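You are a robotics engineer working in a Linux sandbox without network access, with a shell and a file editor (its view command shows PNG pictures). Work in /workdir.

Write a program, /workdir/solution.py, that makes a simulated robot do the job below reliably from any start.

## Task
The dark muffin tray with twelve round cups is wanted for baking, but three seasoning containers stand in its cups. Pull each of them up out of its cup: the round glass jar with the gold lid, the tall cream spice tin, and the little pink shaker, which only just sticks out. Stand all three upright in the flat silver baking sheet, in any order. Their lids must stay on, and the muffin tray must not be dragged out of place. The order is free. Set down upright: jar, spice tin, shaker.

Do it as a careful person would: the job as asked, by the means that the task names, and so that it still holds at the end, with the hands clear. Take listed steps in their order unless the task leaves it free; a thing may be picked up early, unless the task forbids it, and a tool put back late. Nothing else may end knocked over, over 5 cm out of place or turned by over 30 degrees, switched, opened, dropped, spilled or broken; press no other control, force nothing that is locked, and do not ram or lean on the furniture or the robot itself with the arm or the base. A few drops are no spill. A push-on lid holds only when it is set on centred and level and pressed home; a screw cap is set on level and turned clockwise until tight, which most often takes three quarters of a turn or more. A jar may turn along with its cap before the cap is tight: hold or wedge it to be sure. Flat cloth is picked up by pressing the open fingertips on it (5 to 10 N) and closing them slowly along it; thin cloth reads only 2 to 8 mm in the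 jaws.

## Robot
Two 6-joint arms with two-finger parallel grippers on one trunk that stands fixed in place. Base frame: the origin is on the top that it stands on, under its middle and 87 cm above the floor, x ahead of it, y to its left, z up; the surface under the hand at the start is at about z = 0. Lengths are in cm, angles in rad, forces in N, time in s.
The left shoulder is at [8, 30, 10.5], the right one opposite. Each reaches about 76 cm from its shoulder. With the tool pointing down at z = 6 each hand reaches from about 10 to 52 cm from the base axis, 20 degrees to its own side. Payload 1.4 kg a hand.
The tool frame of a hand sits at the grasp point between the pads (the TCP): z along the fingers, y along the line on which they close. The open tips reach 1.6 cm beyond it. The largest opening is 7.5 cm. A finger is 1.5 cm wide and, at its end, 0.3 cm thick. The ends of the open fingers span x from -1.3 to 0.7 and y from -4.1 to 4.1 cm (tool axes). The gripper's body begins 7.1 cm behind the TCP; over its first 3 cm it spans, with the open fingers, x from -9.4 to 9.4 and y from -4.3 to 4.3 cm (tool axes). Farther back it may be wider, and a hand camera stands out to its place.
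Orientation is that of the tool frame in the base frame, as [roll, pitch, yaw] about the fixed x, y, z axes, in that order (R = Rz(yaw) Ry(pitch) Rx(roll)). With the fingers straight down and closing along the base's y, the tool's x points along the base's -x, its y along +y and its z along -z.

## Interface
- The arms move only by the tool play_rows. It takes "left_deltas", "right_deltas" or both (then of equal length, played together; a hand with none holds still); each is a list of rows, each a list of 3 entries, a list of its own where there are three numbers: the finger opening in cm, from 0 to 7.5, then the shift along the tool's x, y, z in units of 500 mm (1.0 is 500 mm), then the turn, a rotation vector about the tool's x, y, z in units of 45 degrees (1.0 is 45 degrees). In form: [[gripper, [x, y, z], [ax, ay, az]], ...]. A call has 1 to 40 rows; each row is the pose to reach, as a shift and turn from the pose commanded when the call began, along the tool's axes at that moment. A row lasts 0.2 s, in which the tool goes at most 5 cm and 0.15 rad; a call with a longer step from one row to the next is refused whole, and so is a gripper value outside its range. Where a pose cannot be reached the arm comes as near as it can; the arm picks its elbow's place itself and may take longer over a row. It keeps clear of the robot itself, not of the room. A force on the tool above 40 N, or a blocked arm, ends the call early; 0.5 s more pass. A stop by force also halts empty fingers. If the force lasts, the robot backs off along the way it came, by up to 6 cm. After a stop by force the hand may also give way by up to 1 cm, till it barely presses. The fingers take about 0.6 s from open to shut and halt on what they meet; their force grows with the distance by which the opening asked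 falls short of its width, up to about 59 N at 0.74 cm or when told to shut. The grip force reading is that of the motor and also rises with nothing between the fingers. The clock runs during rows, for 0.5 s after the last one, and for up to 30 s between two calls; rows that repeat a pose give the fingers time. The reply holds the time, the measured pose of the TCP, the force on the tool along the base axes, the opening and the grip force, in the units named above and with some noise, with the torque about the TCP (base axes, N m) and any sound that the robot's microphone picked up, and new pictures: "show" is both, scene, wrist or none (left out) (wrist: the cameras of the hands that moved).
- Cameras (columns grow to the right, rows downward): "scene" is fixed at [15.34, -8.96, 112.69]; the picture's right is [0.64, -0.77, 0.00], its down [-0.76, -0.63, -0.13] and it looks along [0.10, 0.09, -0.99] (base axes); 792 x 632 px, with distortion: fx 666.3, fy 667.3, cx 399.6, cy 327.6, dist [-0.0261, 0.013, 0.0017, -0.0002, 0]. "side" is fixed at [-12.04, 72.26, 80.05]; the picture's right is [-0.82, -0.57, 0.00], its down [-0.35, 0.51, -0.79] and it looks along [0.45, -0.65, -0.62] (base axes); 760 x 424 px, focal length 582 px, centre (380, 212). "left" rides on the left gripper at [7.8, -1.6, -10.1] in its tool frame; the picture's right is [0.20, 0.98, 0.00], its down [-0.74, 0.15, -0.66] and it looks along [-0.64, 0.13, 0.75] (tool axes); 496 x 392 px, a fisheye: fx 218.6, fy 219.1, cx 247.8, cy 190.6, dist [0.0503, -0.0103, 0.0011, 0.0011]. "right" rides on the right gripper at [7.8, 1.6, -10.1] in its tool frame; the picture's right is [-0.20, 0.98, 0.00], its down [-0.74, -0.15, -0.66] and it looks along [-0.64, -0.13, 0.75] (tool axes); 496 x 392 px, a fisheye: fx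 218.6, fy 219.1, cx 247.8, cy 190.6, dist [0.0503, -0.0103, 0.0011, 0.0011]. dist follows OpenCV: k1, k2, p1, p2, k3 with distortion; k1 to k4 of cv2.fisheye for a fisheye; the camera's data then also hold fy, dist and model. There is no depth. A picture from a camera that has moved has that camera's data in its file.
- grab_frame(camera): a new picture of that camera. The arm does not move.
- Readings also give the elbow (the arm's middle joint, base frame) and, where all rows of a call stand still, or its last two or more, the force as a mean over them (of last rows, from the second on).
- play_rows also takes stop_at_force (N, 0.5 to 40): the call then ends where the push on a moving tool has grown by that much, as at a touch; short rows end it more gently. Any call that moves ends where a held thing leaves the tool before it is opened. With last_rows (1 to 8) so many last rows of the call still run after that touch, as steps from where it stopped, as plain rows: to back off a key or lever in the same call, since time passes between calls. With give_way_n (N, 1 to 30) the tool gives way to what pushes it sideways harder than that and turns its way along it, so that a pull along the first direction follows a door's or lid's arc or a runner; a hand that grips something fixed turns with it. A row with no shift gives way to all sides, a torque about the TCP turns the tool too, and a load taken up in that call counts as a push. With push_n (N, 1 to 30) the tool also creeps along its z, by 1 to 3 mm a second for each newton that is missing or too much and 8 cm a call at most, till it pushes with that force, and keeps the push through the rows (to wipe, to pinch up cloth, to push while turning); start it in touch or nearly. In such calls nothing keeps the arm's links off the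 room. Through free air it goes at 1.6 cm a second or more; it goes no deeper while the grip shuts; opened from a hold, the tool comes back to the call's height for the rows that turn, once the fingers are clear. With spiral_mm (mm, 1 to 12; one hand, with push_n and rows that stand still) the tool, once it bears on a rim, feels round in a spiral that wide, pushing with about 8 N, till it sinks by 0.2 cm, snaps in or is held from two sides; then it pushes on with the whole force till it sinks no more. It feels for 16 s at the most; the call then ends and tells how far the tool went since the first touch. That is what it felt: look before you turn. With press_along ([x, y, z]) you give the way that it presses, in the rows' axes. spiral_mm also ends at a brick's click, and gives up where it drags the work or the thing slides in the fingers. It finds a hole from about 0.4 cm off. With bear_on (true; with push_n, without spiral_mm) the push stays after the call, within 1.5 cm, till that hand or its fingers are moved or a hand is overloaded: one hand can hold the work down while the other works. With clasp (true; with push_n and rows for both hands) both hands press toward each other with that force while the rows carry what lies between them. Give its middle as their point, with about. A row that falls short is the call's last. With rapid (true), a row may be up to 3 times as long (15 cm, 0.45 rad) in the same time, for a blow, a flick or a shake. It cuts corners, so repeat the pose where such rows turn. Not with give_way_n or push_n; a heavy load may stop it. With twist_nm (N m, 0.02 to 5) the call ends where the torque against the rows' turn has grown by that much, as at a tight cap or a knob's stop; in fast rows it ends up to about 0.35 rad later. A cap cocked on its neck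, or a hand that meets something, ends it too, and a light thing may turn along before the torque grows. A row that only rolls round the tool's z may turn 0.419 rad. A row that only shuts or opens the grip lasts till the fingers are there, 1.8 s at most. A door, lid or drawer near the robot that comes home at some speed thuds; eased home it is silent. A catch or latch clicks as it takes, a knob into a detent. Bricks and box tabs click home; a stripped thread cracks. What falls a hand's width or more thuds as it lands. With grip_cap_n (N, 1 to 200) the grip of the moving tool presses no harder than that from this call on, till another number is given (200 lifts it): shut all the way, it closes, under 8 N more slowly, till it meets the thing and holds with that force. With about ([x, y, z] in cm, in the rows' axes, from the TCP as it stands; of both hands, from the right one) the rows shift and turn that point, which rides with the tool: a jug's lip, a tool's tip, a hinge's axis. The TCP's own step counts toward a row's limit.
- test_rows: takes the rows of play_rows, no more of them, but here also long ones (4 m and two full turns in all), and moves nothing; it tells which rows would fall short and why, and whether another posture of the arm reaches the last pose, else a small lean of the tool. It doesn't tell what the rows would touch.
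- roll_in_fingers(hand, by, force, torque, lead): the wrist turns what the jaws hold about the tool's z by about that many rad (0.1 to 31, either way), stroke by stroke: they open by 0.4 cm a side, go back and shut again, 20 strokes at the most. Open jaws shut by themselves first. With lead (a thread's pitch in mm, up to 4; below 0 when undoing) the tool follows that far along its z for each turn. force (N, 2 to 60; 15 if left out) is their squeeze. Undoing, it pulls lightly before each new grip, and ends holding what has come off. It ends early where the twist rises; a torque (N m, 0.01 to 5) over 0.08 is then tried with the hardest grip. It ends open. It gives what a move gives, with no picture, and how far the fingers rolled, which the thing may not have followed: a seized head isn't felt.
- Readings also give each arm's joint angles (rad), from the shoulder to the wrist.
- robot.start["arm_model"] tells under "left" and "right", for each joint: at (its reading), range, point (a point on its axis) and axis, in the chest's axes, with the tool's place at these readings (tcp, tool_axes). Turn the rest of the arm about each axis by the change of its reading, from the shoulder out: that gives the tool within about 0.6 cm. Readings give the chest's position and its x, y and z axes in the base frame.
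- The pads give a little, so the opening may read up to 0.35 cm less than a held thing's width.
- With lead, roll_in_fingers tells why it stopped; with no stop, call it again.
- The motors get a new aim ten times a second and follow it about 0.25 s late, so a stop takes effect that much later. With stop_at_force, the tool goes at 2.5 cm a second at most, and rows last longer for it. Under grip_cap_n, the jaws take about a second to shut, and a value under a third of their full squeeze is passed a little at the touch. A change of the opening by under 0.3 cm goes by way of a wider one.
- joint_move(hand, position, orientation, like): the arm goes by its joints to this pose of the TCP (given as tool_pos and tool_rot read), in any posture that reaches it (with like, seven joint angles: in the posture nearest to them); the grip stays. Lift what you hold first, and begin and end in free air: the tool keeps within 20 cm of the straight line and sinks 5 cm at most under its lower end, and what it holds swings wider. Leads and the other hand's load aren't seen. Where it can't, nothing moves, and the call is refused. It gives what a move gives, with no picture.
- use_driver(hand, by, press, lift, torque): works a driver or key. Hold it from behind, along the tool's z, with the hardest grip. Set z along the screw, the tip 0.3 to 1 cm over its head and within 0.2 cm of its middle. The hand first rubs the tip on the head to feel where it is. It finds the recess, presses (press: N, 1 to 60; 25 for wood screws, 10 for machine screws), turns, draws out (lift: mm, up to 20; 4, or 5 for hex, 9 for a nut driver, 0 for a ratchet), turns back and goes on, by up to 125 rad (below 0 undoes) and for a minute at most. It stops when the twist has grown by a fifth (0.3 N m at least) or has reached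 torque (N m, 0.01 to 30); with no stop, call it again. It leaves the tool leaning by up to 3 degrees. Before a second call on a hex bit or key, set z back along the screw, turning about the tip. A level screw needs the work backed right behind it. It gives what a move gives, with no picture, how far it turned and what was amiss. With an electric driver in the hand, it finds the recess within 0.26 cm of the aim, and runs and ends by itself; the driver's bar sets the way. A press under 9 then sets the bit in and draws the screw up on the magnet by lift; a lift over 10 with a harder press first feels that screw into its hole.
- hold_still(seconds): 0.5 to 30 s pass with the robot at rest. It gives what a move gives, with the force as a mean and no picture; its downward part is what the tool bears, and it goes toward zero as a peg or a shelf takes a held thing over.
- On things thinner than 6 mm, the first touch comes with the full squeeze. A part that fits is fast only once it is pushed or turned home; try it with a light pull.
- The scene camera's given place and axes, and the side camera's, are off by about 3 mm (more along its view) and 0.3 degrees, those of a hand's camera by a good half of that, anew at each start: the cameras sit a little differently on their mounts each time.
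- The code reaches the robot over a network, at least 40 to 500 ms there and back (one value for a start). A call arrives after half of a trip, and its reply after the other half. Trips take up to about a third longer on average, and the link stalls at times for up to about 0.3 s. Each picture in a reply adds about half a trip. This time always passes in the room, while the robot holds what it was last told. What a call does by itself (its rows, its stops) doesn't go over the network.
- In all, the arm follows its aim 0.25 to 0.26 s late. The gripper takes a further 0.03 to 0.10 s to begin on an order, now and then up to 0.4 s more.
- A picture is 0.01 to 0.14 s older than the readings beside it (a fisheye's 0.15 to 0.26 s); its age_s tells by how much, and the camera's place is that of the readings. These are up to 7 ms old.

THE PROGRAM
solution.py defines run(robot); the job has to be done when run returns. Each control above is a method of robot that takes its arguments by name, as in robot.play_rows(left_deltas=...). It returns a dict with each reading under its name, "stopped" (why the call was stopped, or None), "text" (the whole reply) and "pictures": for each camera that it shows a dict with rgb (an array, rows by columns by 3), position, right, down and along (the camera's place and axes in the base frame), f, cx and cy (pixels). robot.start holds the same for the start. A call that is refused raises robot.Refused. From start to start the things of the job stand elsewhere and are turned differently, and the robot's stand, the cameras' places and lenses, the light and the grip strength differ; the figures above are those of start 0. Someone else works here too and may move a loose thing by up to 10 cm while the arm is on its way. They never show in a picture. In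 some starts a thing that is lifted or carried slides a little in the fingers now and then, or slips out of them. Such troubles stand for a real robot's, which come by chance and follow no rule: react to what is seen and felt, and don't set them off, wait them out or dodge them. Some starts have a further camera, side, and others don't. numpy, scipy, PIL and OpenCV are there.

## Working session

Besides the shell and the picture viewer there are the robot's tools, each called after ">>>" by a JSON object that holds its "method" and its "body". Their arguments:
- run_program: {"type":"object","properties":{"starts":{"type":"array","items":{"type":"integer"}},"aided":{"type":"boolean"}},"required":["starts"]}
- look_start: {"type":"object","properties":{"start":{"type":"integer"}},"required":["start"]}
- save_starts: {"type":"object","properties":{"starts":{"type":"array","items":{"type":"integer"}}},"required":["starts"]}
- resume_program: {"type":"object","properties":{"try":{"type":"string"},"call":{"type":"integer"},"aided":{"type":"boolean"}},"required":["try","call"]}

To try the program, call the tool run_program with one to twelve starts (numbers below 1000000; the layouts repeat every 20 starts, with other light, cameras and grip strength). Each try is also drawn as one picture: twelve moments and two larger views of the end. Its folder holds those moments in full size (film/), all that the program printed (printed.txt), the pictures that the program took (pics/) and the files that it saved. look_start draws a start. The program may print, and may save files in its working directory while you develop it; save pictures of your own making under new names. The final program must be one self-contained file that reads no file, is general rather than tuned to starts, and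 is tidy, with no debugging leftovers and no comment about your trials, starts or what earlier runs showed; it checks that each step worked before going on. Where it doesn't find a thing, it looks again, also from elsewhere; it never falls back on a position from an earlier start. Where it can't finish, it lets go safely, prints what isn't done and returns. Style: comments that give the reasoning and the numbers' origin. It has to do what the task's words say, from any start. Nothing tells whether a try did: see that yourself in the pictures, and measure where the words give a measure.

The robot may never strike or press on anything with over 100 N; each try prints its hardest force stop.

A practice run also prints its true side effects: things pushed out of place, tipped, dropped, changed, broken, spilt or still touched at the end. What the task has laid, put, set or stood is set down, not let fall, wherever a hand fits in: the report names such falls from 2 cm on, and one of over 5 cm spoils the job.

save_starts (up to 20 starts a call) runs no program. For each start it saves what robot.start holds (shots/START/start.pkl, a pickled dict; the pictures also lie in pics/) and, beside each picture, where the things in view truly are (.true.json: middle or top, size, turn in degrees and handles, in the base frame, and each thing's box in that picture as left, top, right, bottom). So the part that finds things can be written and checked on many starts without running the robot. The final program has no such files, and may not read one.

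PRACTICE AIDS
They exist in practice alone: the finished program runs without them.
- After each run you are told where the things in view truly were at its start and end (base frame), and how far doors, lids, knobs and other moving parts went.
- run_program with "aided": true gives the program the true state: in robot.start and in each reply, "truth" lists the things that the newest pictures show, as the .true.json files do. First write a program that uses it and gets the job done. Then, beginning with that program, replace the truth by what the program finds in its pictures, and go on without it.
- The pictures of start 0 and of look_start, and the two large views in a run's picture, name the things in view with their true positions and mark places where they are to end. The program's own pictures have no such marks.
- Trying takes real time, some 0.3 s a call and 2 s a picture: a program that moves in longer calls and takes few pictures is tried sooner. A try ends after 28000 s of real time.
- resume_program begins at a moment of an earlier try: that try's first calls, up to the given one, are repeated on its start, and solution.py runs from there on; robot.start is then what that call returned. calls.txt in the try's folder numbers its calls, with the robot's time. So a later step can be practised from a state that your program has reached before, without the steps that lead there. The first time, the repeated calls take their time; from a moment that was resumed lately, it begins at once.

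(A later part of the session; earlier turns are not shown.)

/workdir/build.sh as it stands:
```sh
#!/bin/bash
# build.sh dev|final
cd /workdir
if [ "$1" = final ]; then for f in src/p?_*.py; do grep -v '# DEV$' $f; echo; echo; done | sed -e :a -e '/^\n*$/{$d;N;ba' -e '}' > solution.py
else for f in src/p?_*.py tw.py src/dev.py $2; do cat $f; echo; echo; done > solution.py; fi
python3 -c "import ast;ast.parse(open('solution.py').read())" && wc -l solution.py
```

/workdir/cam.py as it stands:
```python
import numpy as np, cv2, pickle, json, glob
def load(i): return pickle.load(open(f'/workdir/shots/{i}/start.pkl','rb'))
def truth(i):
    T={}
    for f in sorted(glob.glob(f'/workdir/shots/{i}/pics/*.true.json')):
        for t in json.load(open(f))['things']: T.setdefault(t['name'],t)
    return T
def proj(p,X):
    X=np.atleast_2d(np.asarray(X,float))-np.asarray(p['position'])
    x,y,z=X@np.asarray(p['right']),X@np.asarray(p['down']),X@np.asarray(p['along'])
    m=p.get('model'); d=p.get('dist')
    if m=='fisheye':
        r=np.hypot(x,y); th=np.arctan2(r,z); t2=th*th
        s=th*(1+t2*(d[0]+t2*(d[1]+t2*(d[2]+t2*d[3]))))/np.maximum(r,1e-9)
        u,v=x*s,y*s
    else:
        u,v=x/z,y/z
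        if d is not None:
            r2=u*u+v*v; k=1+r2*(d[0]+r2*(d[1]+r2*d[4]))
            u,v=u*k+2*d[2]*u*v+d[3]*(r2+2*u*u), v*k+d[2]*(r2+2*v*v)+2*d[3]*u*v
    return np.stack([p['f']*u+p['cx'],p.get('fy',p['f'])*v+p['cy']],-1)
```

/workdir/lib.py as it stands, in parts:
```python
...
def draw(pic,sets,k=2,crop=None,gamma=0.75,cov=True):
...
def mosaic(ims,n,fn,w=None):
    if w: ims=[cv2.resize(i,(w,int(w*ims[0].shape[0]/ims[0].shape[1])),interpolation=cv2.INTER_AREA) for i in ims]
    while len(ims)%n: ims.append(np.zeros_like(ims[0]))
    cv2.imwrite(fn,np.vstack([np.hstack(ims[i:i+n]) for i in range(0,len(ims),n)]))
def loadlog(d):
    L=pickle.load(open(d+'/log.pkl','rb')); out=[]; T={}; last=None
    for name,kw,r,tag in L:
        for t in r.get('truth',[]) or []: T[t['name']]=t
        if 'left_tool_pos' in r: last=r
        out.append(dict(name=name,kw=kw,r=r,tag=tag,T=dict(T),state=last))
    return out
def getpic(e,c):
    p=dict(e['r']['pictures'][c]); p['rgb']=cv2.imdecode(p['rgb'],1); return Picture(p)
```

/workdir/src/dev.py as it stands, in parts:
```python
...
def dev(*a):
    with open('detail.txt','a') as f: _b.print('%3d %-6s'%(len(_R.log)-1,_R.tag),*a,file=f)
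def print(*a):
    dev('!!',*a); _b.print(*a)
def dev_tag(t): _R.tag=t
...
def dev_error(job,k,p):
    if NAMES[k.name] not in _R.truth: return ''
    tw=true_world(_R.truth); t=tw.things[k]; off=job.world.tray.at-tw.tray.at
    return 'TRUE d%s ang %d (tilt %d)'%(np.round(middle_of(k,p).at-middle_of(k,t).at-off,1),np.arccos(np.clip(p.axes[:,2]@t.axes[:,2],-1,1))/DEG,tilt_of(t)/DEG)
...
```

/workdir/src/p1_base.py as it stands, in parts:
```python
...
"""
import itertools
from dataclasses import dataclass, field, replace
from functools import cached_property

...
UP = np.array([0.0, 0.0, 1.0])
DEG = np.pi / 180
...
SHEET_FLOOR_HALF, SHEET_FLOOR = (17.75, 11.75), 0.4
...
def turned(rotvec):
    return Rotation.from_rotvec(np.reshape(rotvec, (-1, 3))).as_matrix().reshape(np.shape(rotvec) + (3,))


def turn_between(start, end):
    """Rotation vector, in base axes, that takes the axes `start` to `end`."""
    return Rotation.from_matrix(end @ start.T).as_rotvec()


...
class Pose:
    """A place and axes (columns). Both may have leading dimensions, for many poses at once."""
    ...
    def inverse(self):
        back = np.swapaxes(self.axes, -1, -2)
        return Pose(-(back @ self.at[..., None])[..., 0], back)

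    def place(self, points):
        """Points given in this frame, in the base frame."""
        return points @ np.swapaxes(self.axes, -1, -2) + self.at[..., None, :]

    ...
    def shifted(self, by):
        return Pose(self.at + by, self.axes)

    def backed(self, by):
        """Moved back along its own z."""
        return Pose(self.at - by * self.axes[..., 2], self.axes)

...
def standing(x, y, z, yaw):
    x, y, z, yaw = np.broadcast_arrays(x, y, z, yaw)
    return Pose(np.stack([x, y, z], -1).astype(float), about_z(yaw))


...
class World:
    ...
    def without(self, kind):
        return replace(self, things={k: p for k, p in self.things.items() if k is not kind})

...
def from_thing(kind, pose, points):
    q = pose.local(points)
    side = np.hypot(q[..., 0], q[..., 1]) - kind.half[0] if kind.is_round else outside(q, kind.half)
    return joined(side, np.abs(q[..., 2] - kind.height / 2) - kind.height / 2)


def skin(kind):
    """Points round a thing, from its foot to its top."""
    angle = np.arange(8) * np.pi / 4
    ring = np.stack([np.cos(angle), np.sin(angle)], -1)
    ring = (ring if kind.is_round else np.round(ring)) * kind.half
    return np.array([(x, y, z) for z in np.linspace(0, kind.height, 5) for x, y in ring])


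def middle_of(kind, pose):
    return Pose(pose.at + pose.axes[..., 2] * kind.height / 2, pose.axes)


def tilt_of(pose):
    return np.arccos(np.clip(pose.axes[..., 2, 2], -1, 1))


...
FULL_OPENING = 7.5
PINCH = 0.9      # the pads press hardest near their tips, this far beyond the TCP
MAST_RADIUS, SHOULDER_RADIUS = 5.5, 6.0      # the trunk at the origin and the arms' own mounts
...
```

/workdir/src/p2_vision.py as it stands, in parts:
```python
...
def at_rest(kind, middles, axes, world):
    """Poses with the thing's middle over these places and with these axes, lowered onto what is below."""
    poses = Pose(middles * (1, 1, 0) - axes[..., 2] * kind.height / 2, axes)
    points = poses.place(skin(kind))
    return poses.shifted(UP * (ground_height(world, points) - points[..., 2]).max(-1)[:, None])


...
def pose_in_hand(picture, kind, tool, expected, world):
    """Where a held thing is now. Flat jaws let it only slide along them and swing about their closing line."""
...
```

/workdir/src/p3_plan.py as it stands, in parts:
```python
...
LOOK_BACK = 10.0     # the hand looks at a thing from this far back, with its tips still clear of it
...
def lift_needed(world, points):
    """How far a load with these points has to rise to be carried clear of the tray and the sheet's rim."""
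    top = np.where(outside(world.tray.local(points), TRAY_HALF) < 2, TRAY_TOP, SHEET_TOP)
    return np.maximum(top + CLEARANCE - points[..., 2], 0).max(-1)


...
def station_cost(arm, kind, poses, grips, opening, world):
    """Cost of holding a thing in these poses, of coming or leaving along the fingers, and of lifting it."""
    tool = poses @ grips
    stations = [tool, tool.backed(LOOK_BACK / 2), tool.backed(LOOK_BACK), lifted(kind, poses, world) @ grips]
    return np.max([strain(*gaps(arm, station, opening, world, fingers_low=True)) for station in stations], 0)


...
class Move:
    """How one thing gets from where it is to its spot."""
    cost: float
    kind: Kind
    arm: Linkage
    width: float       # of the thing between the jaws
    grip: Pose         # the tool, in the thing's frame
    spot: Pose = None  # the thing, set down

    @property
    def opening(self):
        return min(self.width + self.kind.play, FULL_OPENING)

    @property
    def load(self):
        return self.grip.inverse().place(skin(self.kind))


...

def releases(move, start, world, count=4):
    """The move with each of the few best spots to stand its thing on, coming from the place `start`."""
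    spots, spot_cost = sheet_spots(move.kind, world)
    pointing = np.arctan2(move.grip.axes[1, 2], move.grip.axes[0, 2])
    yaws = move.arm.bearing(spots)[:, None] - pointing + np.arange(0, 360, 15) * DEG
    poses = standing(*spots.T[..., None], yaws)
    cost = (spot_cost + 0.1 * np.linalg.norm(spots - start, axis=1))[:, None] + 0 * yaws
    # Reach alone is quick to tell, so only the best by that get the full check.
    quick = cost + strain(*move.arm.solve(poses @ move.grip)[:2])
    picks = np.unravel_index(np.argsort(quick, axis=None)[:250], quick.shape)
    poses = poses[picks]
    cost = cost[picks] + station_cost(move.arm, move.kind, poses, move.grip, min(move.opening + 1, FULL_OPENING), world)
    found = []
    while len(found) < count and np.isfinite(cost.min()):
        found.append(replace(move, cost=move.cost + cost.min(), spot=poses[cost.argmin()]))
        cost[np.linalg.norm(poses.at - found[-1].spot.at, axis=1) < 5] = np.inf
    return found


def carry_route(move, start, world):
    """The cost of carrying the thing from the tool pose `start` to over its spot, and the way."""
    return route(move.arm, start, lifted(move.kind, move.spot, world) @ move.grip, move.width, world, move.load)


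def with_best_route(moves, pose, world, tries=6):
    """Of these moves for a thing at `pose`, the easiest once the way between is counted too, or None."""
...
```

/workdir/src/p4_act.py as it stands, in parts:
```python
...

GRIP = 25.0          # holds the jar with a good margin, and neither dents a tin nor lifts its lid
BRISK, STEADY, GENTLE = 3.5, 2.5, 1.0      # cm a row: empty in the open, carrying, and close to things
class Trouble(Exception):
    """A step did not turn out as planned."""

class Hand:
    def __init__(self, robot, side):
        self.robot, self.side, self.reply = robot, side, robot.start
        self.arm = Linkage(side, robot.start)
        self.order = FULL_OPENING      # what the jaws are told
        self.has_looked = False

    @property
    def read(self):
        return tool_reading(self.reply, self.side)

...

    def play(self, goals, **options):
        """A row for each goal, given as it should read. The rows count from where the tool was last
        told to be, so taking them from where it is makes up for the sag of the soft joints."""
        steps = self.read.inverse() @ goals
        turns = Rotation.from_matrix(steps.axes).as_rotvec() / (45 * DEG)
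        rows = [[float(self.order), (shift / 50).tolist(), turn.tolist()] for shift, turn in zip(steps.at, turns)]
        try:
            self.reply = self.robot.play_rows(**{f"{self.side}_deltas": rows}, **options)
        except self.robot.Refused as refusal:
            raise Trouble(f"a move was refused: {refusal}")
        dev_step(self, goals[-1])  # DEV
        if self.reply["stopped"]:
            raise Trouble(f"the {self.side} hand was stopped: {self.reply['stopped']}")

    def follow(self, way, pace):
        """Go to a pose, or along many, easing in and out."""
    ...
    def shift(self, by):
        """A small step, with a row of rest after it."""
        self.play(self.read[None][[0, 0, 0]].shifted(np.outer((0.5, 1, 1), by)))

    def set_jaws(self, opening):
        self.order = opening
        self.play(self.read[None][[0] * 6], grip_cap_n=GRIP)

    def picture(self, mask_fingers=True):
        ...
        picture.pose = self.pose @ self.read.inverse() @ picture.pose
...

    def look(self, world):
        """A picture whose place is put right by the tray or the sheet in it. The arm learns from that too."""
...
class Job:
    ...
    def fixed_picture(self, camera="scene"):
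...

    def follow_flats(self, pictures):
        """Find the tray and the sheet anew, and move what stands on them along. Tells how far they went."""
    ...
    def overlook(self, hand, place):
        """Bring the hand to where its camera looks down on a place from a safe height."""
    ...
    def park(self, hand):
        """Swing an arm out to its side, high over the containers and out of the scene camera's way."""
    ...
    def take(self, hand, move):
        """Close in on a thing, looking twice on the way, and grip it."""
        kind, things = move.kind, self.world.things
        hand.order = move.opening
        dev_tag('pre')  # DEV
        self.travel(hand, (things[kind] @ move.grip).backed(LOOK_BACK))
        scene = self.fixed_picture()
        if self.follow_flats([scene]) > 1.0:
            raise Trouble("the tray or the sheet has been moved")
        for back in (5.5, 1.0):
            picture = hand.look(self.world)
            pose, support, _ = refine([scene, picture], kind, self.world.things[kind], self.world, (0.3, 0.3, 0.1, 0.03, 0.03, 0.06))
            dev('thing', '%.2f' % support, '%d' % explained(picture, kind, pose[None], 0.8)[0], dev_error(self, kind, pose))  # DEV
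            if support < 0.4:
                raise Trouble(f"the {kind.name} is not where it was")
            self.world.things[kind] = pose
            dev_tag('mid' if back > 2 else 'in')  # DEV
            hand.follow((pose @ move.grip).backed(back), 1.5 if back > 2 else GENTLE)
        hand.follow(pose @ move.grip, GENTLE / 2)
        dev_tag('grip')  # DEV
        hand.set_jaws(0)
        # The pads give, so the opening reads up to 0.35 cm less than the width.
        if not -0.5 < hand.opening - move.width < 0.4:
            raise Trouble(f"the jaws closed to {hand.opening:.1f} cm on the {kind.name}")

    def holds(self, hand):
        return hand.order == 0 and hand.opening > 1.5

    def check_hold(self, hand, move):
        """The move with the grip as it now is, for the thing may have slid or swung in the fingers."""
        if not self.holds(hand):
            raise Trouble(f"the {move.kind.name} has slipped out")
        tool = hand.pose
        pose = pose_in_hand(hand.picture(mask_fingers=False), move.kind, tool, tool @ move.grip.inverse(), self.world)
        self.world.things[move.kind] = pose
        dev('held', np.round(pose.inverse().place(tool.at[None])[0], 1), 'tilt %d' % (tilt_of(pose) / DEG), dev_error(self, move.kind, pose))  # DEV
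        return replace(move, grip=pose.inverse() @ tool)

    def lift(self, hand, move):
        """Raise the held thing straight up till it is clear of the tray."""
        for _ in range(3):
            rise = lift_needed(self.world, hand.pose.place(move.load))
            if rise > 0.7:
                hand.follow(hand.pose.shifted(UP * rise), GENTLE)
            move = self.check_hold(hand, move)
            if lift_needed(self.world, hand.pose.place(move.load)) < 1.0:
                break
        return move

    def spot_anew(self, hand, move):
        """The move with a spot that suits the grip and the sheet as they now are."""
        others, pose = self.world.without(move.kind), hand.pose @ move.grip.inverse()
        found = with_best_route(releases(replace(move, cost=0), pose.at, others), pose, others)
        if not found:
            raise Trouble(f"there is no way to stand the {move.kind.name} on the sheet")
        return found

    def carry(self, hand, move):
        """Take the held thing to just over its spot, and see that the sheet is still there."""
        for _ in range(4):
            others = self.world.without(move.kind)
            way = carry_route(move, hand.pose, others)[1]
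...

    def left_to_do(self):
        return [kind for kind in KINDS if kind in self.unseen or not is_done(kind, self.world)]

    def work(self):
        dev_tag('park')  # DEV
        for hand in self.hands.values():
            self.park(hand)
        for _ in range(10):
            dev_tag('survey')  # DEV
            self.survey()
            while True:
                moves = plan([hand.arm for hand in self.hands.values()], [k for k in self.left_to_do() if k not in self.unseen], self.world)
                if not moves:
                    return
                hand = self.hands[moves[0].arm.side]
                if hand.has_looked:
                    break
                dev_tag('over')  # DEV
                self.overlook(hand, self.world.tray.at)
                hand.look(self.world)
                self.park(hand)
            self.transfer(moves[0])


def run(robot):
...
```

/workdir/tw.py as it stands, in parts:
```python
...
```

```bash
cd /workdir; python3 - <<'EOF'
s=open('src/p4_act.py').read()
s=s.replace("GRIP = 25.0          # holds the jar with a good margin, and neither dents a tin nor lifts its lid","GRIP = 60.0          # glass, tin and hard plastic bear the full squeeze; a cap makes the jaws close slowly")
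a=s.index("        # The pads give, so the opening reads"); b=s.index("    def left_to_do(self):")
s=s[:a]+'''        # The pads give, so the opening reads up to 0.35 cm less than the width.
        if not move.width - 0.8 < hand.opening < move.width + 0.7:
            raise Trouble(f"the jaws closed to {hand.opening:.1f} cm on the {kind.name}")

    def check_hold(self, hand, move):
        """Bring the move's grip up to date, for the thing may have slid or swung in the fingers."""
        if not hand.holds:
            raise Trouble(f"the {move.kind.name} has slipped out")
        tool = hand.pose
        pose = pose_in_hand(hand.picture(mask_fingers=False), move.kind, tool, tool @ move.grip.inverse(), self.world)
        self.world.things[move.kind], move.grip = pose, pose.inverse() @ tool
        dev('held', np.round(move.grip.at, 1), 'tilt %d' % (tilt_of(pose) / DEG), dev_error(self, move.kind, pose))  # DEV

    def lift(self, hand, move):
        """Raise the held thing straight up till it is clear of the tray."""
        for _ in range(3):
            hand.follow(hand.pose.shifted(UP * lift_needed(self.world, hand.pose.place(move.load))), GENTLE)
            self.check_hold(hand, move)
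            # Held by its lid alone, a container would drop out from under it.
            if move.grip.backed(-FINGER_TIPS).at[2] > move.kind.height - move.kind.lid - 0.9:
                raise Trouble(f"the {move.kind.name} has slid too far down")
            if lift_needed(self.world, hand.pose.place(move.load)) < 1.0:
                return

    def choose_spot(self, hand, move):
        """Give the move a spot that suits the grip and the sheet as they now are."""
        others, pose = self.world.without(move.kind), hand.pose @ move.grip.inverse()
        # Where the arm can't hold it quite upright, a little lean will do: it rocks back onto its foot.
        for lean in (0, -9 * DEG, 9 * DEG):
            askew = Pose(np.zeros(3), turned(move.grip.axes[:, 1] * lean))
            found = with_best_route(releases(replace(move, cost=0), pose.at, others, askew), pose, others)
            if found:
                move.spot = found.spot
                return
        raise Trouble(f"there is no way to stand the {move.kind.name} on the sheet")

    def way_to_spot(self, hand, move):
        others = self.world.without(move.kind)
        if np.isfinite(station_cost(hand.arm, move.kind, move.spot, move.grip, move.opening, others)):
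            return carry_route(move, hand.pose, others)[1]
        return None

    def carry(self, hand, move):
        """Take the held thing to just over its spot, and see that the sheet is still there."""
        for _ in range(4):
            way = self.way_to_spot(hand, move)
            if way is None:
                self.choose_spot(hand, move)
                way = carry_route(move, hand.pose, self.world.without(move.kind))[1]
            hand.follow(way, STEADY)
            self.check_hold(hand, move)
            if self.follow_flats([self.fixed_picture()]) > 1.0:
                self.choose_spot(hand, move)
            elif np.linalg.norm(turn_between(hand.pose.axes, (move.spot @ move.grip).axes)) < 8 * DEG:
                return
        raise Trouble(f"the {move.kind.name} does not come to rest over its spot")

    def lower(self, hand, move):
        """Lower the held thing onto its spot, at the last in small steps till it bears on what is below."""
        # The hand keeps its attitude, which is known to be in reach.
        hand.follow(hand.pose.shifted(middle_of(move.kind, move.spot).at + UP * 1.4
                                      - middle_of(move.kind, hand.pose @ move.grip.inverse()).at), GENTLE)
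        # Friction swamps the force reading, but the soft arm stalls at a few newtons: that shows the touch.
        step, heights = 0.4, [hand.pose.at[2]]
        while len(heights) < 3 or heights[-3] - heights[-1] > 0.9 * step:
            if len(heights) > 10 or not hand.holds:
                raise Trouble(f"the {move.kind.name} does not touch down")
            hand.shift(-UP * step)
            heights.append(hand.pose.at[2])

    def stand(self, hand, move):
        """Carry the held thing to the sheet and bring it down so that it will stay when it is let go."""
        kind = move.kind
        # It would topple once its middle passes over its foot's edge; two thirds of that lean are safe.
        safe = 2 / 3 * np.arctan2(sum(kind.half) - move.width / 2, kind.height / 2)
        dev_tag('lift')  # DEV
        self.lift(hand, move)
        for _ in range(3):
            dev_tag('carry')  # DEV
            self.carry(hand, move)
            dev_tag('down')  # DEV
            self.lower(hand, move)
            self.check_hold(hand, move)
            pose = self.world.things[kind]
            if tilt_of(pose) < safe and pose.place(skin(kind))[:, 2].min() < SHEET_FLOOR + 1.2:
                self.world.things[kind] = standing(*pose.at[:2], SHEET_FLOOR, pose.yaw)
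                return
            hand.follow(hand.pose.shifted(UP * 2), GENTLE)
        raise Trouble(f"the {kind.name} keeps coming down askew")

    def put_back(self, hand, move, origin):
        """Set a held thing down where it came from or, if there is no way there, right below."""
        dev_tag('undo')  # DEV
        move.spot, pose = origin, hand.pose @ move.grip.inverse()
        if np.linalg.norm((pose.at - origin.at)[:2]) > 3:
            way = self.way_to_spot(hand, move)
            if way is None:
                move.spot = at_rest(move.kind, middle_of(move.kind, pose).at[None], pose.axes[None], self.world)[0]
            else:
                hand.follow(way, STEADY)
        self.world.things[move.kind] = move.spot
        self.lower(hand, move)

    def withdraw(self, hand, move):
        """Open the jaws and back away along the fingers."""
        dev_tag('back')  # DEV
        hand.set_jaws(move.opening)
        hand.follow(hand.pose.backed(LOOK_BACK), 1.5)

    def transfer(self, move):
        """One attempt at one thing. Whatever comes of it, the hand ends empty and parked."""
        hand, origin = self.hands[move.arm.side], self.world.things[move.kind]
        dev('==', move.kind.name, hand.side, 'lean %d' % (np.arccos(-(origin @ move.grip).axes[2, 2]) / DEG), 'w', move.width)  # DEV
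        with going_on():
            self.take(hand, move)
            origin = self.world.things[move.kind]
            self.stand(hand, move)
            hand.order = move.opening
        if hand.holds:
            with going_on():
                self.put_back(hand, move, origin)
        if hand.order == 0 or from_thing(move.kind, self.world.things[move.kind], hand.pose.at) < 4:
            with going_on():
                self.withdraw(hand, move)
        dev_tag('park')  # DEV
        self.park(hand)

'''+s[b:]
s=s.replace('''class Hand:
''','''@contextmanager
def going_on():
    """Report a trouble, and go on after the block."""
    try:
        yield
    except Trouble as trouble:
        print(f"Trouble: {trouble}.")


class Hand:
''')
s=s.replace('''    def play(self, goals''','''    @property
    def holds(self):
        return self.order == 0 and self.opening > 1.5

    def play(self, goals''')
s=s.replace('''                hand = self.hands[moves[0].arm.side]
                if hand.has_looked:
                    break
                dev_tag('over')  # DEV
                self.overlook(hand, self.world.tray.at)
                hand.look(self.world)
                self.park(hand)
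''','''                hand = self.hands[moves[0].arm.side]
                if out and out is not hand:
                    self.park(out)
                if hand.has_looked:
                    break
                dev_tag('over')  # DEV
                self.overlook(hand, self.world.tray.at)
                hand.look(self.world)
                out = hand
''').replace("            while True:\n","            out = None\n            while True:\n")
open('src/p4_act.py','w').write(s)
s=open('src/p3_plan.py').read()
s=s.replace('''def releases(move, start, world, count=4):''','''def releases(move, start, world, attitude=standing(0, 0, 0, 0), count=4):''').replace("poses = standing(*spots.T[..., None], yaws)","poses = standing(*spots.T[..., None], yaws) @ attitude")
open('src/p3_plan.py','w').write(s)
s=open('src/p1_base.py').read()
s=s.replace("import itertools\n","import itertools\nfrom contextlib import contextmanager\n")
s=s.replace("PINCH = 0.9      # the pads press hardest near their tips, this far beyond the TCP","FINGER_TIPS = 1.6      # beyond the TCP\nPINCH = 0.9            # the pads press hardest near their tips, this far beyond the TCP")
open('src/p1_base.py','w').write(s)
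EOF
./build.sh dev; rm -f runs/006*/log.pkl
cat > rs.py <<'EOF'
import sys,glob,re
for d in sorted(glob.glob('runs/%s_*'%sys.argv[1]),key=lambda d:int(d.split('start')[1])):
    o=''
    for l in open(d+'/detail.txt'):
        if '==' in l: w=l.split('==')[1].replace('spice ','').split(); o+=' | %s %s%s'%(w[0][:3],w[1][0],w[3])
        elif ' held ' in l:
            m=re.search(r'held \[(.*?)\] tilt (\d+)(?:.*\(tilt (\d+))?',l); o+=' %s:%s/%s'%(m[1].split()[2],m[2],m[3] or '')
        elif '!!' in l: o+=' !!'+l.split('!!')[1].strip()[:70]
        elif 'UNSEEN' in l: o+=' UNSEEN'
    print(d[9:],o)
EOF
```

```text
1499 solution.py
```

>>> {"method": "run_program", "body": {"starts": [2,4,5,15,16,17,18,19], "aided": true}}

```text
start 2: the program ran to its end; ended at 300 s after 124 calls; force stops 0; side effects: none; picture: runs/007_start2/film.png
truly, at the start (base frame, cm): clove jar middle [44.0, 11.0, 7.9], turned 0.0 degrees; baking sheet top [30.9, -26.0, 0.4], turned -100.0 degrees; flowered spice tin middle [27.5, 19.0, 7.5], turned 0.0 degrees; salt shaker middle [35.8, 3.0, 2.5], turned 0.0 degrees; baking tray middle [30.9, -26.0, 0.9], turned -100.0 degrees; spice tin lid middle [27.5, 19.0, 12.4], turned 0.0 degrees; clove jar lid middle [43.8, 11.0, 12.4], turned 0.0 degrees; muffin tin middle [35.8, 15.0, 1.6], turned 90.0 degrees; salt shaker lid middle [35.8, 3.0, 4.9], turned 0.0 degrees
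truly, at the end (base frame, cm): clove jar middle [32.6, -34.5, 5.3], turned -53.0 degrees; baking sheet top [30.9, -26.0, 0.4], turned -100.0 degrees; flowered spice tin middle [28.8, -14.6, 5.0], turned -63.0 degrees; salt shaker middle [31.4, -25.7, 2.5], turned 39.0 degrees; clove jar lid middle [32.6, -34.5, 9.8], turned -53.0 degrees; salt shaker lid middle [31.4, -25.7, 4.9], turned 39.0 degrees; baking tray middle [30.9, -26.0, 0.9], turned -100.0 degrees
Trouble: the left hand fell short of its goal.
Trouble: the jar does not touch down.

start 4: the program ran to its end; ended at 265 s after 97 calls; force stops 0; side effects: flower tin tipped; picture: runs/007_start4/film.png
truly, at the start (base frame, cm): clove jar middle [25.7, -11.0, 7.9], turned 180.0 degrees; baking sheet top [35.9, 23.4, 0.4], turned -5.0 degrees; flowered spice tin middle [42.2, -19.0, 7.5], turned -180.0 degrees; salt shaker middle [33.9, -3.0, 2.5], turned 180.0 degrees; spice tin lid middle [42.2, -19.0, 12.4], turned -180.0 degrees; baking tray middle [35.9, 23.4, 0.9], turned -5.0 degrees; muffin tin middle [33.9, -15.0, 1.6], turned -90.0 degrees; clove jar lid middle [25.9, -11.0, 12.4], turned 180.0 degrees; salt shaker lid middle [33.9, -3.0, 4.9], turned 180.0 degrees
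truly, at the end (base frame, cm): clove jar middle [23.0, 17.6, 5.3], turned -134.0 degrees; baking sheet top [35.9, 23.4, 0.4], turned -5.0 degrees; flowered spice tin middle [43.7, -19.4, 5.5], turned 172.0 degrees; salt shaker middle [35.7, 18.5, 2.5], turned -112.0 degrees
Trouble: the spice tin keeps coming down askew.
Not done: the spice tin does not stand on the baking sheet.

start 5: the program ran to its end; ended at 190 s after 81 calls; force stops 0; side effects: none; picture: runs/007_start5/film.png
truly, at the start (base frame, cm): clove jar middle [21.8, -24.4, 7.9], turned 180.0 degrees; baking sheet top [43.4, 13.7, 0.4], turned -13.0 degrees; flowered spice tin middle [38.3, -32.4, 7.5], turned -180.0 degrees; salt shaker middle [30.0, -16.4, 2.5], turned 180.0 degrees; spice tin lid middle [38.3, -32.4, 12.4], turned -180.0 degrees; salt shaker lid middle [30.0, -16.4, 4.9], turned 180.0 degrees; muffin tin middle [30.0, -28.4, 1.6], turned -90.0 degrees; clove jar lid middle [22.0, -24.4, 12.4], turned 180.0 degrees; baking tray middle [43.4, 13.7, 0.9], turned -13.0 degrees
truly, at the end (base frame, cm): clove jar middle [35.4, 20.0, 5.3], turned -115.0 degrees; baking sheet top [43.4, 13.7, 0.4], turned -12.0 degrees; flowered spice tin middle [47.2, 7.8, 5.0], turned -136.0 degrees; salt shaker middle [36.0, 10.1, 2.5], turned -125.0 degrees; muffin tin middle [30.0, -28.4, 1.6], turned -90.0 degrees

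start 15: the program ran to its end; ended at 183 s after 81 calls; force stops 0; side effects: none; picture: runs/007_start15/film.png
truly, at the start (base frame, cm): clove jar middle [21.8, -24.9, 7.9], turned 180.0 degrees; baking sheet top [32.8, 20.8, 0.4], turned -117.0 degrees; flowered spice tin middle [38.3, -32.9, 7.5], turned -180.0 degrees; salt shaker middle [30.0, -16.9, 2.5], turned 180.0 degrees; spice tin lid middle [38.3, -32.9, 12.4], turned -180.0 degrees; salt shaker lid middle [30.0, -16.9, 4.9], turned 180.0 degrees; muffin tin middle [30.0, -28.9, 1.6], turned -90.0 degrees; baking tray middle [32.8, 20.8, 0.9], turned -117.0 degrees; clove jar lid middle [22.0, -24.9, 12.4], turned 180.0 degrees
truly, at the end (base frame, cm): clove jar middle [26.2, 14.9, 5.3], turned -112.0 degrees; baking sheet top [32.8, 20.8, 0.4], turned -117.0 degrees; flowered spice tin middle [37.3, 18.9, 5.0], turned -77.0 degrees; salt shaker middle [33.0, 8.2, 2.5], turned -130.0 degrees; muffin tin middle [30.0, -28.9, 1.6], turned -90.0 degrees

start 16: the program ran to its end; ended at 197 s after 83 calls; force stops 0; side effects: none; picture: runs/007_start16/film.png
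truly, at the start (base frame, cm): clove jar middle [26.0, -11.0, 7.9], turned 180.0 degrees; baking sheet top [28.7, 28.7, 0.4], turned -96.0 degrees; flowered spice tin middle [42.5, -19.0, 7.5], turned -180.0 degrees; salt shaker middle [34.2, -3.0, 2.5], turned 180.0 degrees; spice tin lid middle [42.5, -19.0, 12.4], turned -180.0 degrees; baking tray middle [28.7, 28.7, 0.9], turned -96.0 degrees; muffin tin middle [34.2, -15.0, 1.6], turned -90.0 degrees; clove jar lid middle [26.2, -11.0, 12.4], turned 180.0 degrees; salt shaker lid middle [34.2, -3.0, 4.9], turned 180.0 degrees
truly, at the end (base frame, cm): clove jar middle [29.4, 29.3, 5.3], turned -89.0 degrees; baking sheet top [28.7, 28.7, 0.4], turned -96.0 degrees; flowered spice tin middle [21.6, 19.0, 5.0], turned -107.0 degrees; salt shaker middle [30.3, 16.9, 2.5], turned -103.0 degrees; clove jar lid middle [29.4, 29.3, 9.8], turned -89.0 degrees; baking tray middle [28.7, 28.7, 0.9], turned -96.0 degrees; spice tin lid middle [21.6, 19.0, 9.7], turned -107.0 degrees

start 17: the program ran to its end; ended at 187 s after 83 calls; force stops 0; side effects: flower tin/cap came off; picture: runs/007_start17/film.png
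truly, at the start (base frame, cm): clove jar middle [38.7, 11.0, 7.9], turned 0.0 degrees; baking sheet top [36.8, -28.6, 0.4], turned 136.0 degrees; flowered spice tin middle [22.2, 19.0, 7.5], turned 0.0 degrees; salt shaker middle [30.5, 3.0, 2.5], turned 0.0 degrees; baking tray middle [36.8, -28.6, 0.9], turned 136.0 degrees; clove jar lid middle [38.5, 11.0, 12.4], turned 0.0 degrees; spice tin lid middle [22.2, 19.0, 12.4], turned 0.0 degrees; muffin tin middle [30.5, 15.0, 1.6], turned 90.0 degrees; salt shaker lid middle [30.5, 3.0, 4.9], turned 0.0 degrees
truly, at the end (base frame, cm): clove jar middle [39.0, -26.7, 5.3], turned -36.0 degrees; baking sheet top [36.8, -28.6, 0.4], turned 136.0 degrees; flowered spice tin middle [28.3, -25.6, 5.0], turned -124.0 degrees; salt shaker middle [32.1, -16.9, 2.5], turned -61.0 degrees; spice tin lid middle [27.9, -25.4, 9.8], turned -123.0 degrees; clove jar lid middle [39.0, -26.7, 9.8], turned -36.0 degrees

start 18: the program ran to its end; ended at 200 s after 81 calls; force stops 0; side effects: none; picture: runs/007_start18/film.png
truly, at the start (base frame, cm): clove jar middle [29.1, -11.0, 7.9], turned 180.0 degrees; baking sheet top [38.7, 29.1, 0.4], turned 30.0 degrees; flowered spice tin middle [45.6, -19.0, 7.5], turned -180.0 degrees; salt shaker middle [37.3, -3.0, 2.5], turned 180.0 degrees; baking tray middle [38.7, 29.1, 0.9], turned 30.0 degrees; spice tin lid middle [45.6, -19.0, 12.4], turned -180.0 degrees; muffin tin middle [37.3, -15.0, 1.6], turned -90.0 degrees; clove jar lid middle [29.3, -11.0, 12.4], turned 180.0 degrees; salt shaker lid middle [37.3, -3.0, 4.9], turned 180.0 degrees
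truly, at the end (base frame, cm): clove jar middle [38.4, 31.5, 5.3], turned -126.0 degrees; baking sheet top [38.7, 29.1, 0.4], turned 30.0 degrees; flowered spice tin middle [28.5, 27.8, 5.0], turned -110.0 degrees; salt shaker middle [33.8, 20.2, 2.5], turned -110.0 degrees; spice tin lid middle [28.5, 27.8, 9.8], turned -110.0 degrees; clove jar lid middle [38.4, 31.5, 9.8], turned -126.0 degrees

start 19: the program ran to its end; ended at 380 s after 147 calls; force stops 0; side effects: flower tin/cap was pushed out of place; flower tin/cap came off; picture: runs/007_start19/film.png
truly, at the start (base frame, cm): clove jar middle [21.8, -19.1, 7.9], turned 180.0 degrees; baking sheet top [40.5, 15.3, 0.4], turned 164.0 degrees; flowered spice tin middle [38.3, -27.1, 7.5], turned -180.0 degrees; salt shaker middle [30.0, -11.1, 2.5], turned 180.0 degrees; spice tin lid middle [38.3, -27.1, 12.4], turned -180.0 degrees; muffin tin middle [30.0, -23.1, 1.6], turned -90.0 degrees; clove jar lid middle [22.0, -19.1, 12.4], turned 180.0 degrees; baking tray middle [40.5, 15.3, 0.9], turned 164.0 degrees; salt shaker lid middle [30.0, -11.1, 4.9], turned 180.0 degrees
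truly, at the end (base frame, cm): clove jar middle [32.5, 20.1, 5.3], turned -137.0 degrees; baking sheet top [40.5, 15.3, 0.4], turned 164.0 degrees; flowered spice tin middle [26.2, 9.8, 5.5], turned -113.0 degrees; salt shaker middle [37.1, 11.1, 2.5], turned -129.0 degrees; muffin tin middle [29.9, -23.2, 1.6], turned -90.0 degrees; clove jar lid middle [32.5, 20.1, 9.8], turned -137.0 degrees; spice tin lid middle [26.5, 21.5, 0.7], turned 149.0 degrees
Trouble: the shaker has slid too far down.
Trouble: the spice tin is not where it was.
Trouble: the right hand does not see the tray where it was.
Trouble: the right hand does not see the tray where it was.
Trouble: the spice tin is not where it was.
Trouble: the spice tin is not where it was.
Trouble: the left hand fell short of its goal.
Trouble: the spice tin is not where it was.
Not done: the spice tin does not stand on the baking sheet.
```

```bash
cd /workdir; python3 rs.py 007
```

```text
start2  | tin l35 5.9:1/0 6.:0/0 5.9:3/0 | sha r25 3.7:1/0 3.7:0/2 3.6:0/0 | jar l40 4.9:3/0 6.7:15/54 6.7:1/37 !!Trouble: the left hand fell short of its goal. !!Trouble: the jar does not touch down. | jar r53 7.4:82/89 7.3:84/89 7.4:2/7 7.3:9/9 7.2:2/1 7.1:3/1
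start4  | sha l29 3.5:0/0 3.5:2/0 3.4:2/0 | jar r18 5.2:4/3 5.3:0/0 5.3:0/0 | tin r55 5.8:0/0 5.8:1/0 5.7:4/0 5.7:0/0 5.7:2/0 5.7:0/0 5.7:1/0 !!Trouble: the spice tin keeps coming down askew. !!Not done: the spice tin does not stand on the baking sheet.
start5  | sha l35 3.4:0/0 3.4:1/0 3.4:0/1 | tin r35 5.9:2/1 6.2:1/0 6.1:1/0 | jar l44 5.:2/2 5.:1/0 4.9:1/1
start15  | sha l35 3.4:0/0 3.3:1/0 3.3:0/2 | jar l39 5.:2/2 5.6:2/2 5.6:3/4 | tin r50 5.7:0/0 5.8:0/0 5.7:0/0
start16  | sha l29 3.6:2/0 3.6:0/1 3.5:2/0 | jar l35 4.9:3/2 4.8:1/1 4.8:1/0 | tin r54 5.7:0/0 5.8:0/1 5.7:1/0
start17  | sha l30 3.5:1/0 3.5:0/0 3.6:0/0 | jar r46 5.:2/2 5.1:0/1 5.:1/1 | tin r35 6.:1/0 6.4:4/6 6.2:4/2
start18  | sha l30 3.3:1/0 3.5:0/0 3.5:1/0 | jar l44 5.:2/2 5.4:2/1 5.3:4/3 | tin r49 5.8:1/0 6.1:1/2 6.1:5/4
start19  | sha l29 4.7:1/0 !!Trouble: the shaker has slid too far down. | sha l30 4.6:0/0 4.6:1/0 4.5:2/0 4.5:1/2 | jar l35 5.1:4/2 5.1:0/1 5.1:3/3 | tin r44 7.2:14/0 7.2:15/0 7.4:8/0 7.5:0/0 7.5:4/0 | tin l11 !!Trouble: the spice tin is not where it was. | sha r52 !!Trouble: the right hand does not see the tray where it was. | sha r51 !!Trouble: the right hand does not see the tray where it was. | tin l11 !!Trouble: the spice tin is not where it was. | tin l11 !!Trouble: the spice tin is not where it was. !!Trouble: the left hand fell short of its goal. | tin l12 !!Trouble: the spice tin is not where it was. !!Not done: the spice tin does not stand on the baking sheet.
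```

```bash
cd /workdir
f(){ awk -v n=$2 '/== spice/{c++} c==n' runs/007_start$1/detail.txt | grep -v "survey\|park\|over" | cut -c1-135 | sed 's/err \[.*\] [0-9.]* F/F/' | head -$3; echo; }; f 17 1 24; f 19 1 34; f 4 1 20
```

```text
 57 pre    r t141 [25.9  8.7 17.7] F [-3.1, -3.6, -2.2] op 7.5 g 0.0  
 58 pre    r t143 [21.4 12.8 17.2] F [-0.9, -2.4, 0.0] op 7.5 g 0.0  
 60 pre    look 280 0.97 [-0.03  0.02 -0.2 ] [ 0.3 -0.2  0.1]
 60 pre    thing 0.87 135 TRUE d[-0.1  0.1  0. ] ang 1 (tilt 0)
 61 mid    r t147 [21.9 15.3 13.5] F [-1.0, -0.1, 0.8] op 7.5 g 0.1  
 62 mid    look 251 0.98 [-0.05  0.05 -0.01] [ 0.1 -0.  -0.1]
 62 mid    thing 0.81 157 TRUE d[-0.   0.1  0.1] ang 1 (tilt 0)
 63 in     r t149 [21.7 18.3  9.9] F [-2.6, -4.9, -0.5] op 7.5 g 0.1  
 64 in     r t151 [21.8 18.9  9.3] F [0.4, -0.9, 1.1] op 7.5 g 0.1  
 65 grip   r t153 [21.7 18.9  9.3] F [-0.1, 2.4, 2.6] op 4.93 g 51.2  
 66 lift   r t155 [21.7 19.  12.3] F [-2.6, -4.6, -3.3] op 4.93 g 50.8  
 67 lift   held [-0.  -0.7  6. ] tilt 1 TRUE d[-0.2  0.2  0.2] ang 1 (tilt 0)
 68 carry  r t164 [ 26.1 -23.9  12.6] F [-0.8, -1.0, -1.8] op 4.93 g 51.2  
 69 carry  r t166 [ 26.5 -25.3  10.8] F [0.7, 1.5, 2.1] op 4.93 g 50.8  
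 70 carry  held [ 0.2 -0.8  6.4] tilt 4 TRUE d[-0.1 -0.6 -0.3] ang 2 (tilt 6)
 72 down   r t170 [ 26.3 -25.3   8.2] F [-0.1, -0.6, 1.2] op 4.93 g 51.1  
 73 down   r t171 [ 26.3 -25.2   7.7] F [0.8, 0.5, 1.4] op 4.93 g 50.7  
 74 down   r t172 [ 26.3 -25.3   7.3] F [0.2, 0.6, 1.2] op 4.93 g 51.0  
 75 down   r t174 [ 26.3 -25.3   6.9] F [1.0, 0.9, 0.6] op 4.93 g 51.0  
 76 down   r t175 [ 26.3 -25.2   6.7] F [0.2, -0.4, 5.6] op 4.93 g 50.9  
 77 down   r t176 [ 26.5 -25.4   6.5] F [-0.4, 1.6, 11.6] op 4.93 g 51.0  
 78 down   r t177 [ 26.8 -25.6   6.3] F [-1.7, 0.2, 12.7] op 4.93 g 50.7  
 79 down   held [ 0.2 -0.9  6.2] tilt 4 TRUE d[-0.  -0.7 -0.3] ang 1 (tilt 2)
 80 back   r t180 [ 26.6 -25.3   6. ] F [-0.3, 0.2, 1.1] op 7.5 g 0.1  

 83 pre    r t204 [ 29.9 -28.5  16.1] F [1.4, 0.6, 1.8] op 6.5 g 0.2  
 85 pre    look 244 0.93 [ 0.13  0.17 -0.13] [-0.1 -0.2 -0.4]
 85 pre    thing 0.58 96 TRUE d[0.  0.2 0.1] ang 1 (tilt 0)
 86 mid    r t208 [ 33.3 -28.   13. ] F [0.1, 0.1, 0.9] op 6.5 g 0.1  
 87 mid    look 219 0.93 [-0.05 -0.08  0.04] [-0.   0.  -0.2]
 87 mid    thing 0.53 128 TRUE d[0.  0.1 0.1] ang 1 (tilt 0)
 88 in     r t210 [ 36.4 -27.7   9.9] F [-2.5, -0.3, -0.1] op 6.5 g 0.1  
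 89 in     r t212 [ 37.1 -27.9   9.1] F [-1.0, 0.1, 1.6] op 6.5 g 0.0  
 90 grip   r t214 [ 37.1 -27.8   9. ] F [1.5, 1.4, 2.0] op 3.42 g 56.4  
 91 lift   r t216 [ 37.2 -27.8  12.2] F [-0.7, -0.5, -2.3] op 3.44 g 56.9  
 92 lift   held [0.7 0.2 7.2] tilt 14 TRUE d[-0.2  0.1  0.9] ang 14 (tilt 0)
 93 lift   r t217 [ 37.3 -27.8  13.9] F [0.2, 0.3, -1.8] op 3.44 g 57.2  
 94 lift   held [0.5 0.2 7.2] tilt 15 TRUE d[ 0.1 -0.   1. ] ang 15 (tilt 0)
 95 carry  r t224 [25.8 11.8 12.1] F [-2.5, -3.4, -2.2] op 3.43 g 57.1  
 96 carry  held [-1.2  0.2  7.4] tilt 8 TRUE d[0.6 2.7 2.1] ang 8 (tilt 0)
 98 carry  r t229 [25.1 10.6 12.3] F [-2.7, -6.2, -2.8] op 3.43 g 56.7  
 99 carry  held [-1.2  0.3  7.5] tilt 0 TRUE d[0.7 3.  1.6] ang 0 (tilt 0)
101 down   r t234 [25.5 11.2  9.8] F [2.4, 5.1, 7.9] op 3.44 g 56.9  
102 down   r t235 [25.5 11.4  9.5] F [-0.1, 2.5, 7.3] op 3.43 g 57.3  
103 down   r t236 [25.6 11.6  9.2] F [1.9, 3.4, 10.7] op 3.43 g 57.2  
104 down   r t237 [25.7 11.7  9.1] F [1.2, 2.4, 13.6] op 3.43 g 57.1  
105 down   r t238 [25.8 11.9  8.9] F [1.2, 1.0, 13.9] op 3.43 g 56.7  
106 down   held [-1.3  0.4  7.5] tilt 4 TRUE d[1.3 3.8 0.6] ang 4 (tilt 0)
107 back   r t241 [25.1 10.5  7.7] F [-0.1, 0.0, 1.1] op 6.53 g 0.1  
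108 back   r t244 [23.5  7.1 16.7] F [0.2, -0.1, -1.5] op 6.53 g 0.1  

 56 pre    r t172 [ 33.5 -19.   14.5] F [0.0, -0.1, 3.1] op 6.49 g 0.0  
 58 pre    look 255 0.86 [ 0.02  0.11 -0.26] [-0.1  0.2 -0.5]
 58 pre    thing 0.59 79 TRUE d[0.1 0.1 0.1] ang 0 (tilt 0)
 59 mid    r t178 [ 37.5 -19.1  11.9] F [-1.4, -0.5, -1.4] op 6.49 g 0.1  
 60 mid    look 226 0.83 [-0.08 -0.01  0.  ] [-0.1  0.2 -0.4]
 60 mid    thing 0.58 104 TRUE d[0.1 0.1 0.2] ang 0 (tilt 0)
 61 in     r t182 [ 41.2 -19.    9.7] F [-2.9, -0.5, -0.4] op 6.49 g 0.0  
 62 in     r t183 [ 42.1 -19.2   9.1] F [-3.0, -0.9, 0.0] op 6.49 g 0.0  
 63 grip   r t186 [ 42.1 -19.2   9.1] F [-1.8, -0.4, 0.5] op 3.41 g 51.9  
 64 lift   r t188 [ 42.  -19.1  12. ] F [-0.2, -1.3, -2.5] op 3.41 g 51.7  
 65 lift   held [-0.7 -0.   5.8] tilt 0 TRUE d[0.1 0.2 0.3] ang 1 (tilt 0)
 66 carry  r t198 [32.7 27.3 10.9] F [3.5, 4.9, 0.8] op 3.41 g 51.3  
 67 carry  held [-0.9 -0.1  5.8] tilt 1 TRUE d[-0.6  0.7  1.8] ang 1 (tilt 0)
 69 down   r t204 [32.8 27.4  7.8] F [2.4, 3.7, 3.7] op 3.41 g 51.7  
 70 down   r t206 [32.8 27.6  7.8] F [1.9, 2.9, 5.1] op 3.41 g 51.3  
 71 down   r t207 [32.7 27.7  7.7] F [-1.4, -0.9, 5.1] op 3.41 g 51.8  
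 72 down   held [-0.9 -0.1  5.7] tilt 4 TRUE d[-0.5  0.7  1.6] ang 4 (tilt 0)
 73 down   r t210 [32.6 27.3  8.8] F [-4.9, -9.2, -1.8] op 3.41 g 51.2  
 74 carry  r t215 [40.4 24.2 10.5] F [-4.4, -7.0, -3.2] op 3.41 g 51.2  
 75 carry  held [-0.9 -0.1  5.7] tilt 0 TRUE d[0.  0.6 1.6] ang 0 (tilt 0)
```

```bash
cd /workdir; cat > t_v.py <<'EOF'
from lib import *
# usage: t_v.py run:call,call ... wrist crops + lid truth
ims=[]
for a in sys.argv[1:]:
    d,cs=a.split(':'); L=loadlog('runs/'+d)
    for c in map(int,cs.split(',')):
        e=L[c]; cam=e['kw']['camera']; im=draw(getpic(e,cam),[],2,cov=False,gamma=.65)[100:680,270:730]
        cv2.putText(im,'%s %d %s'%(d[9:],c,e['tag']),(5,20),0,.7,(0,255,255),2); ims.append(im)
mosaic(ims,4,'v/a.png')
EOF
python3 - <<'EOF'
import sys; sys.path.insert(0,'/workdir')
import os; os.chdir('/workdir')
from lib import *
for n in (17,19):
    L=loadlog('runs/007_start%d'%n); last=None
    for i,e in enumerate(L):
        T={t['name']:t for t in e['r'].get('truth',[]) or []}
        if 'spice tin lid' in T and 'flowered spice tin' in T and e['tag'] in('mid','lift','carry','down','back'):
            a,b=T['flowered spice tin'],T['spice tin lid']; s=(a['centre'],a['tilt'],np.round(np.subtract(b['centre'],a['centre']),1).tolist(),b['tilt'])
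            if s!=last: print(n,i,e['tag'],e['kw']['camera'],*s)
            last=s
EOF
```

```text
Traceback (most recent call last):
  File "<stdin>", line 10, in <module>
KeyError: 'camera'
```

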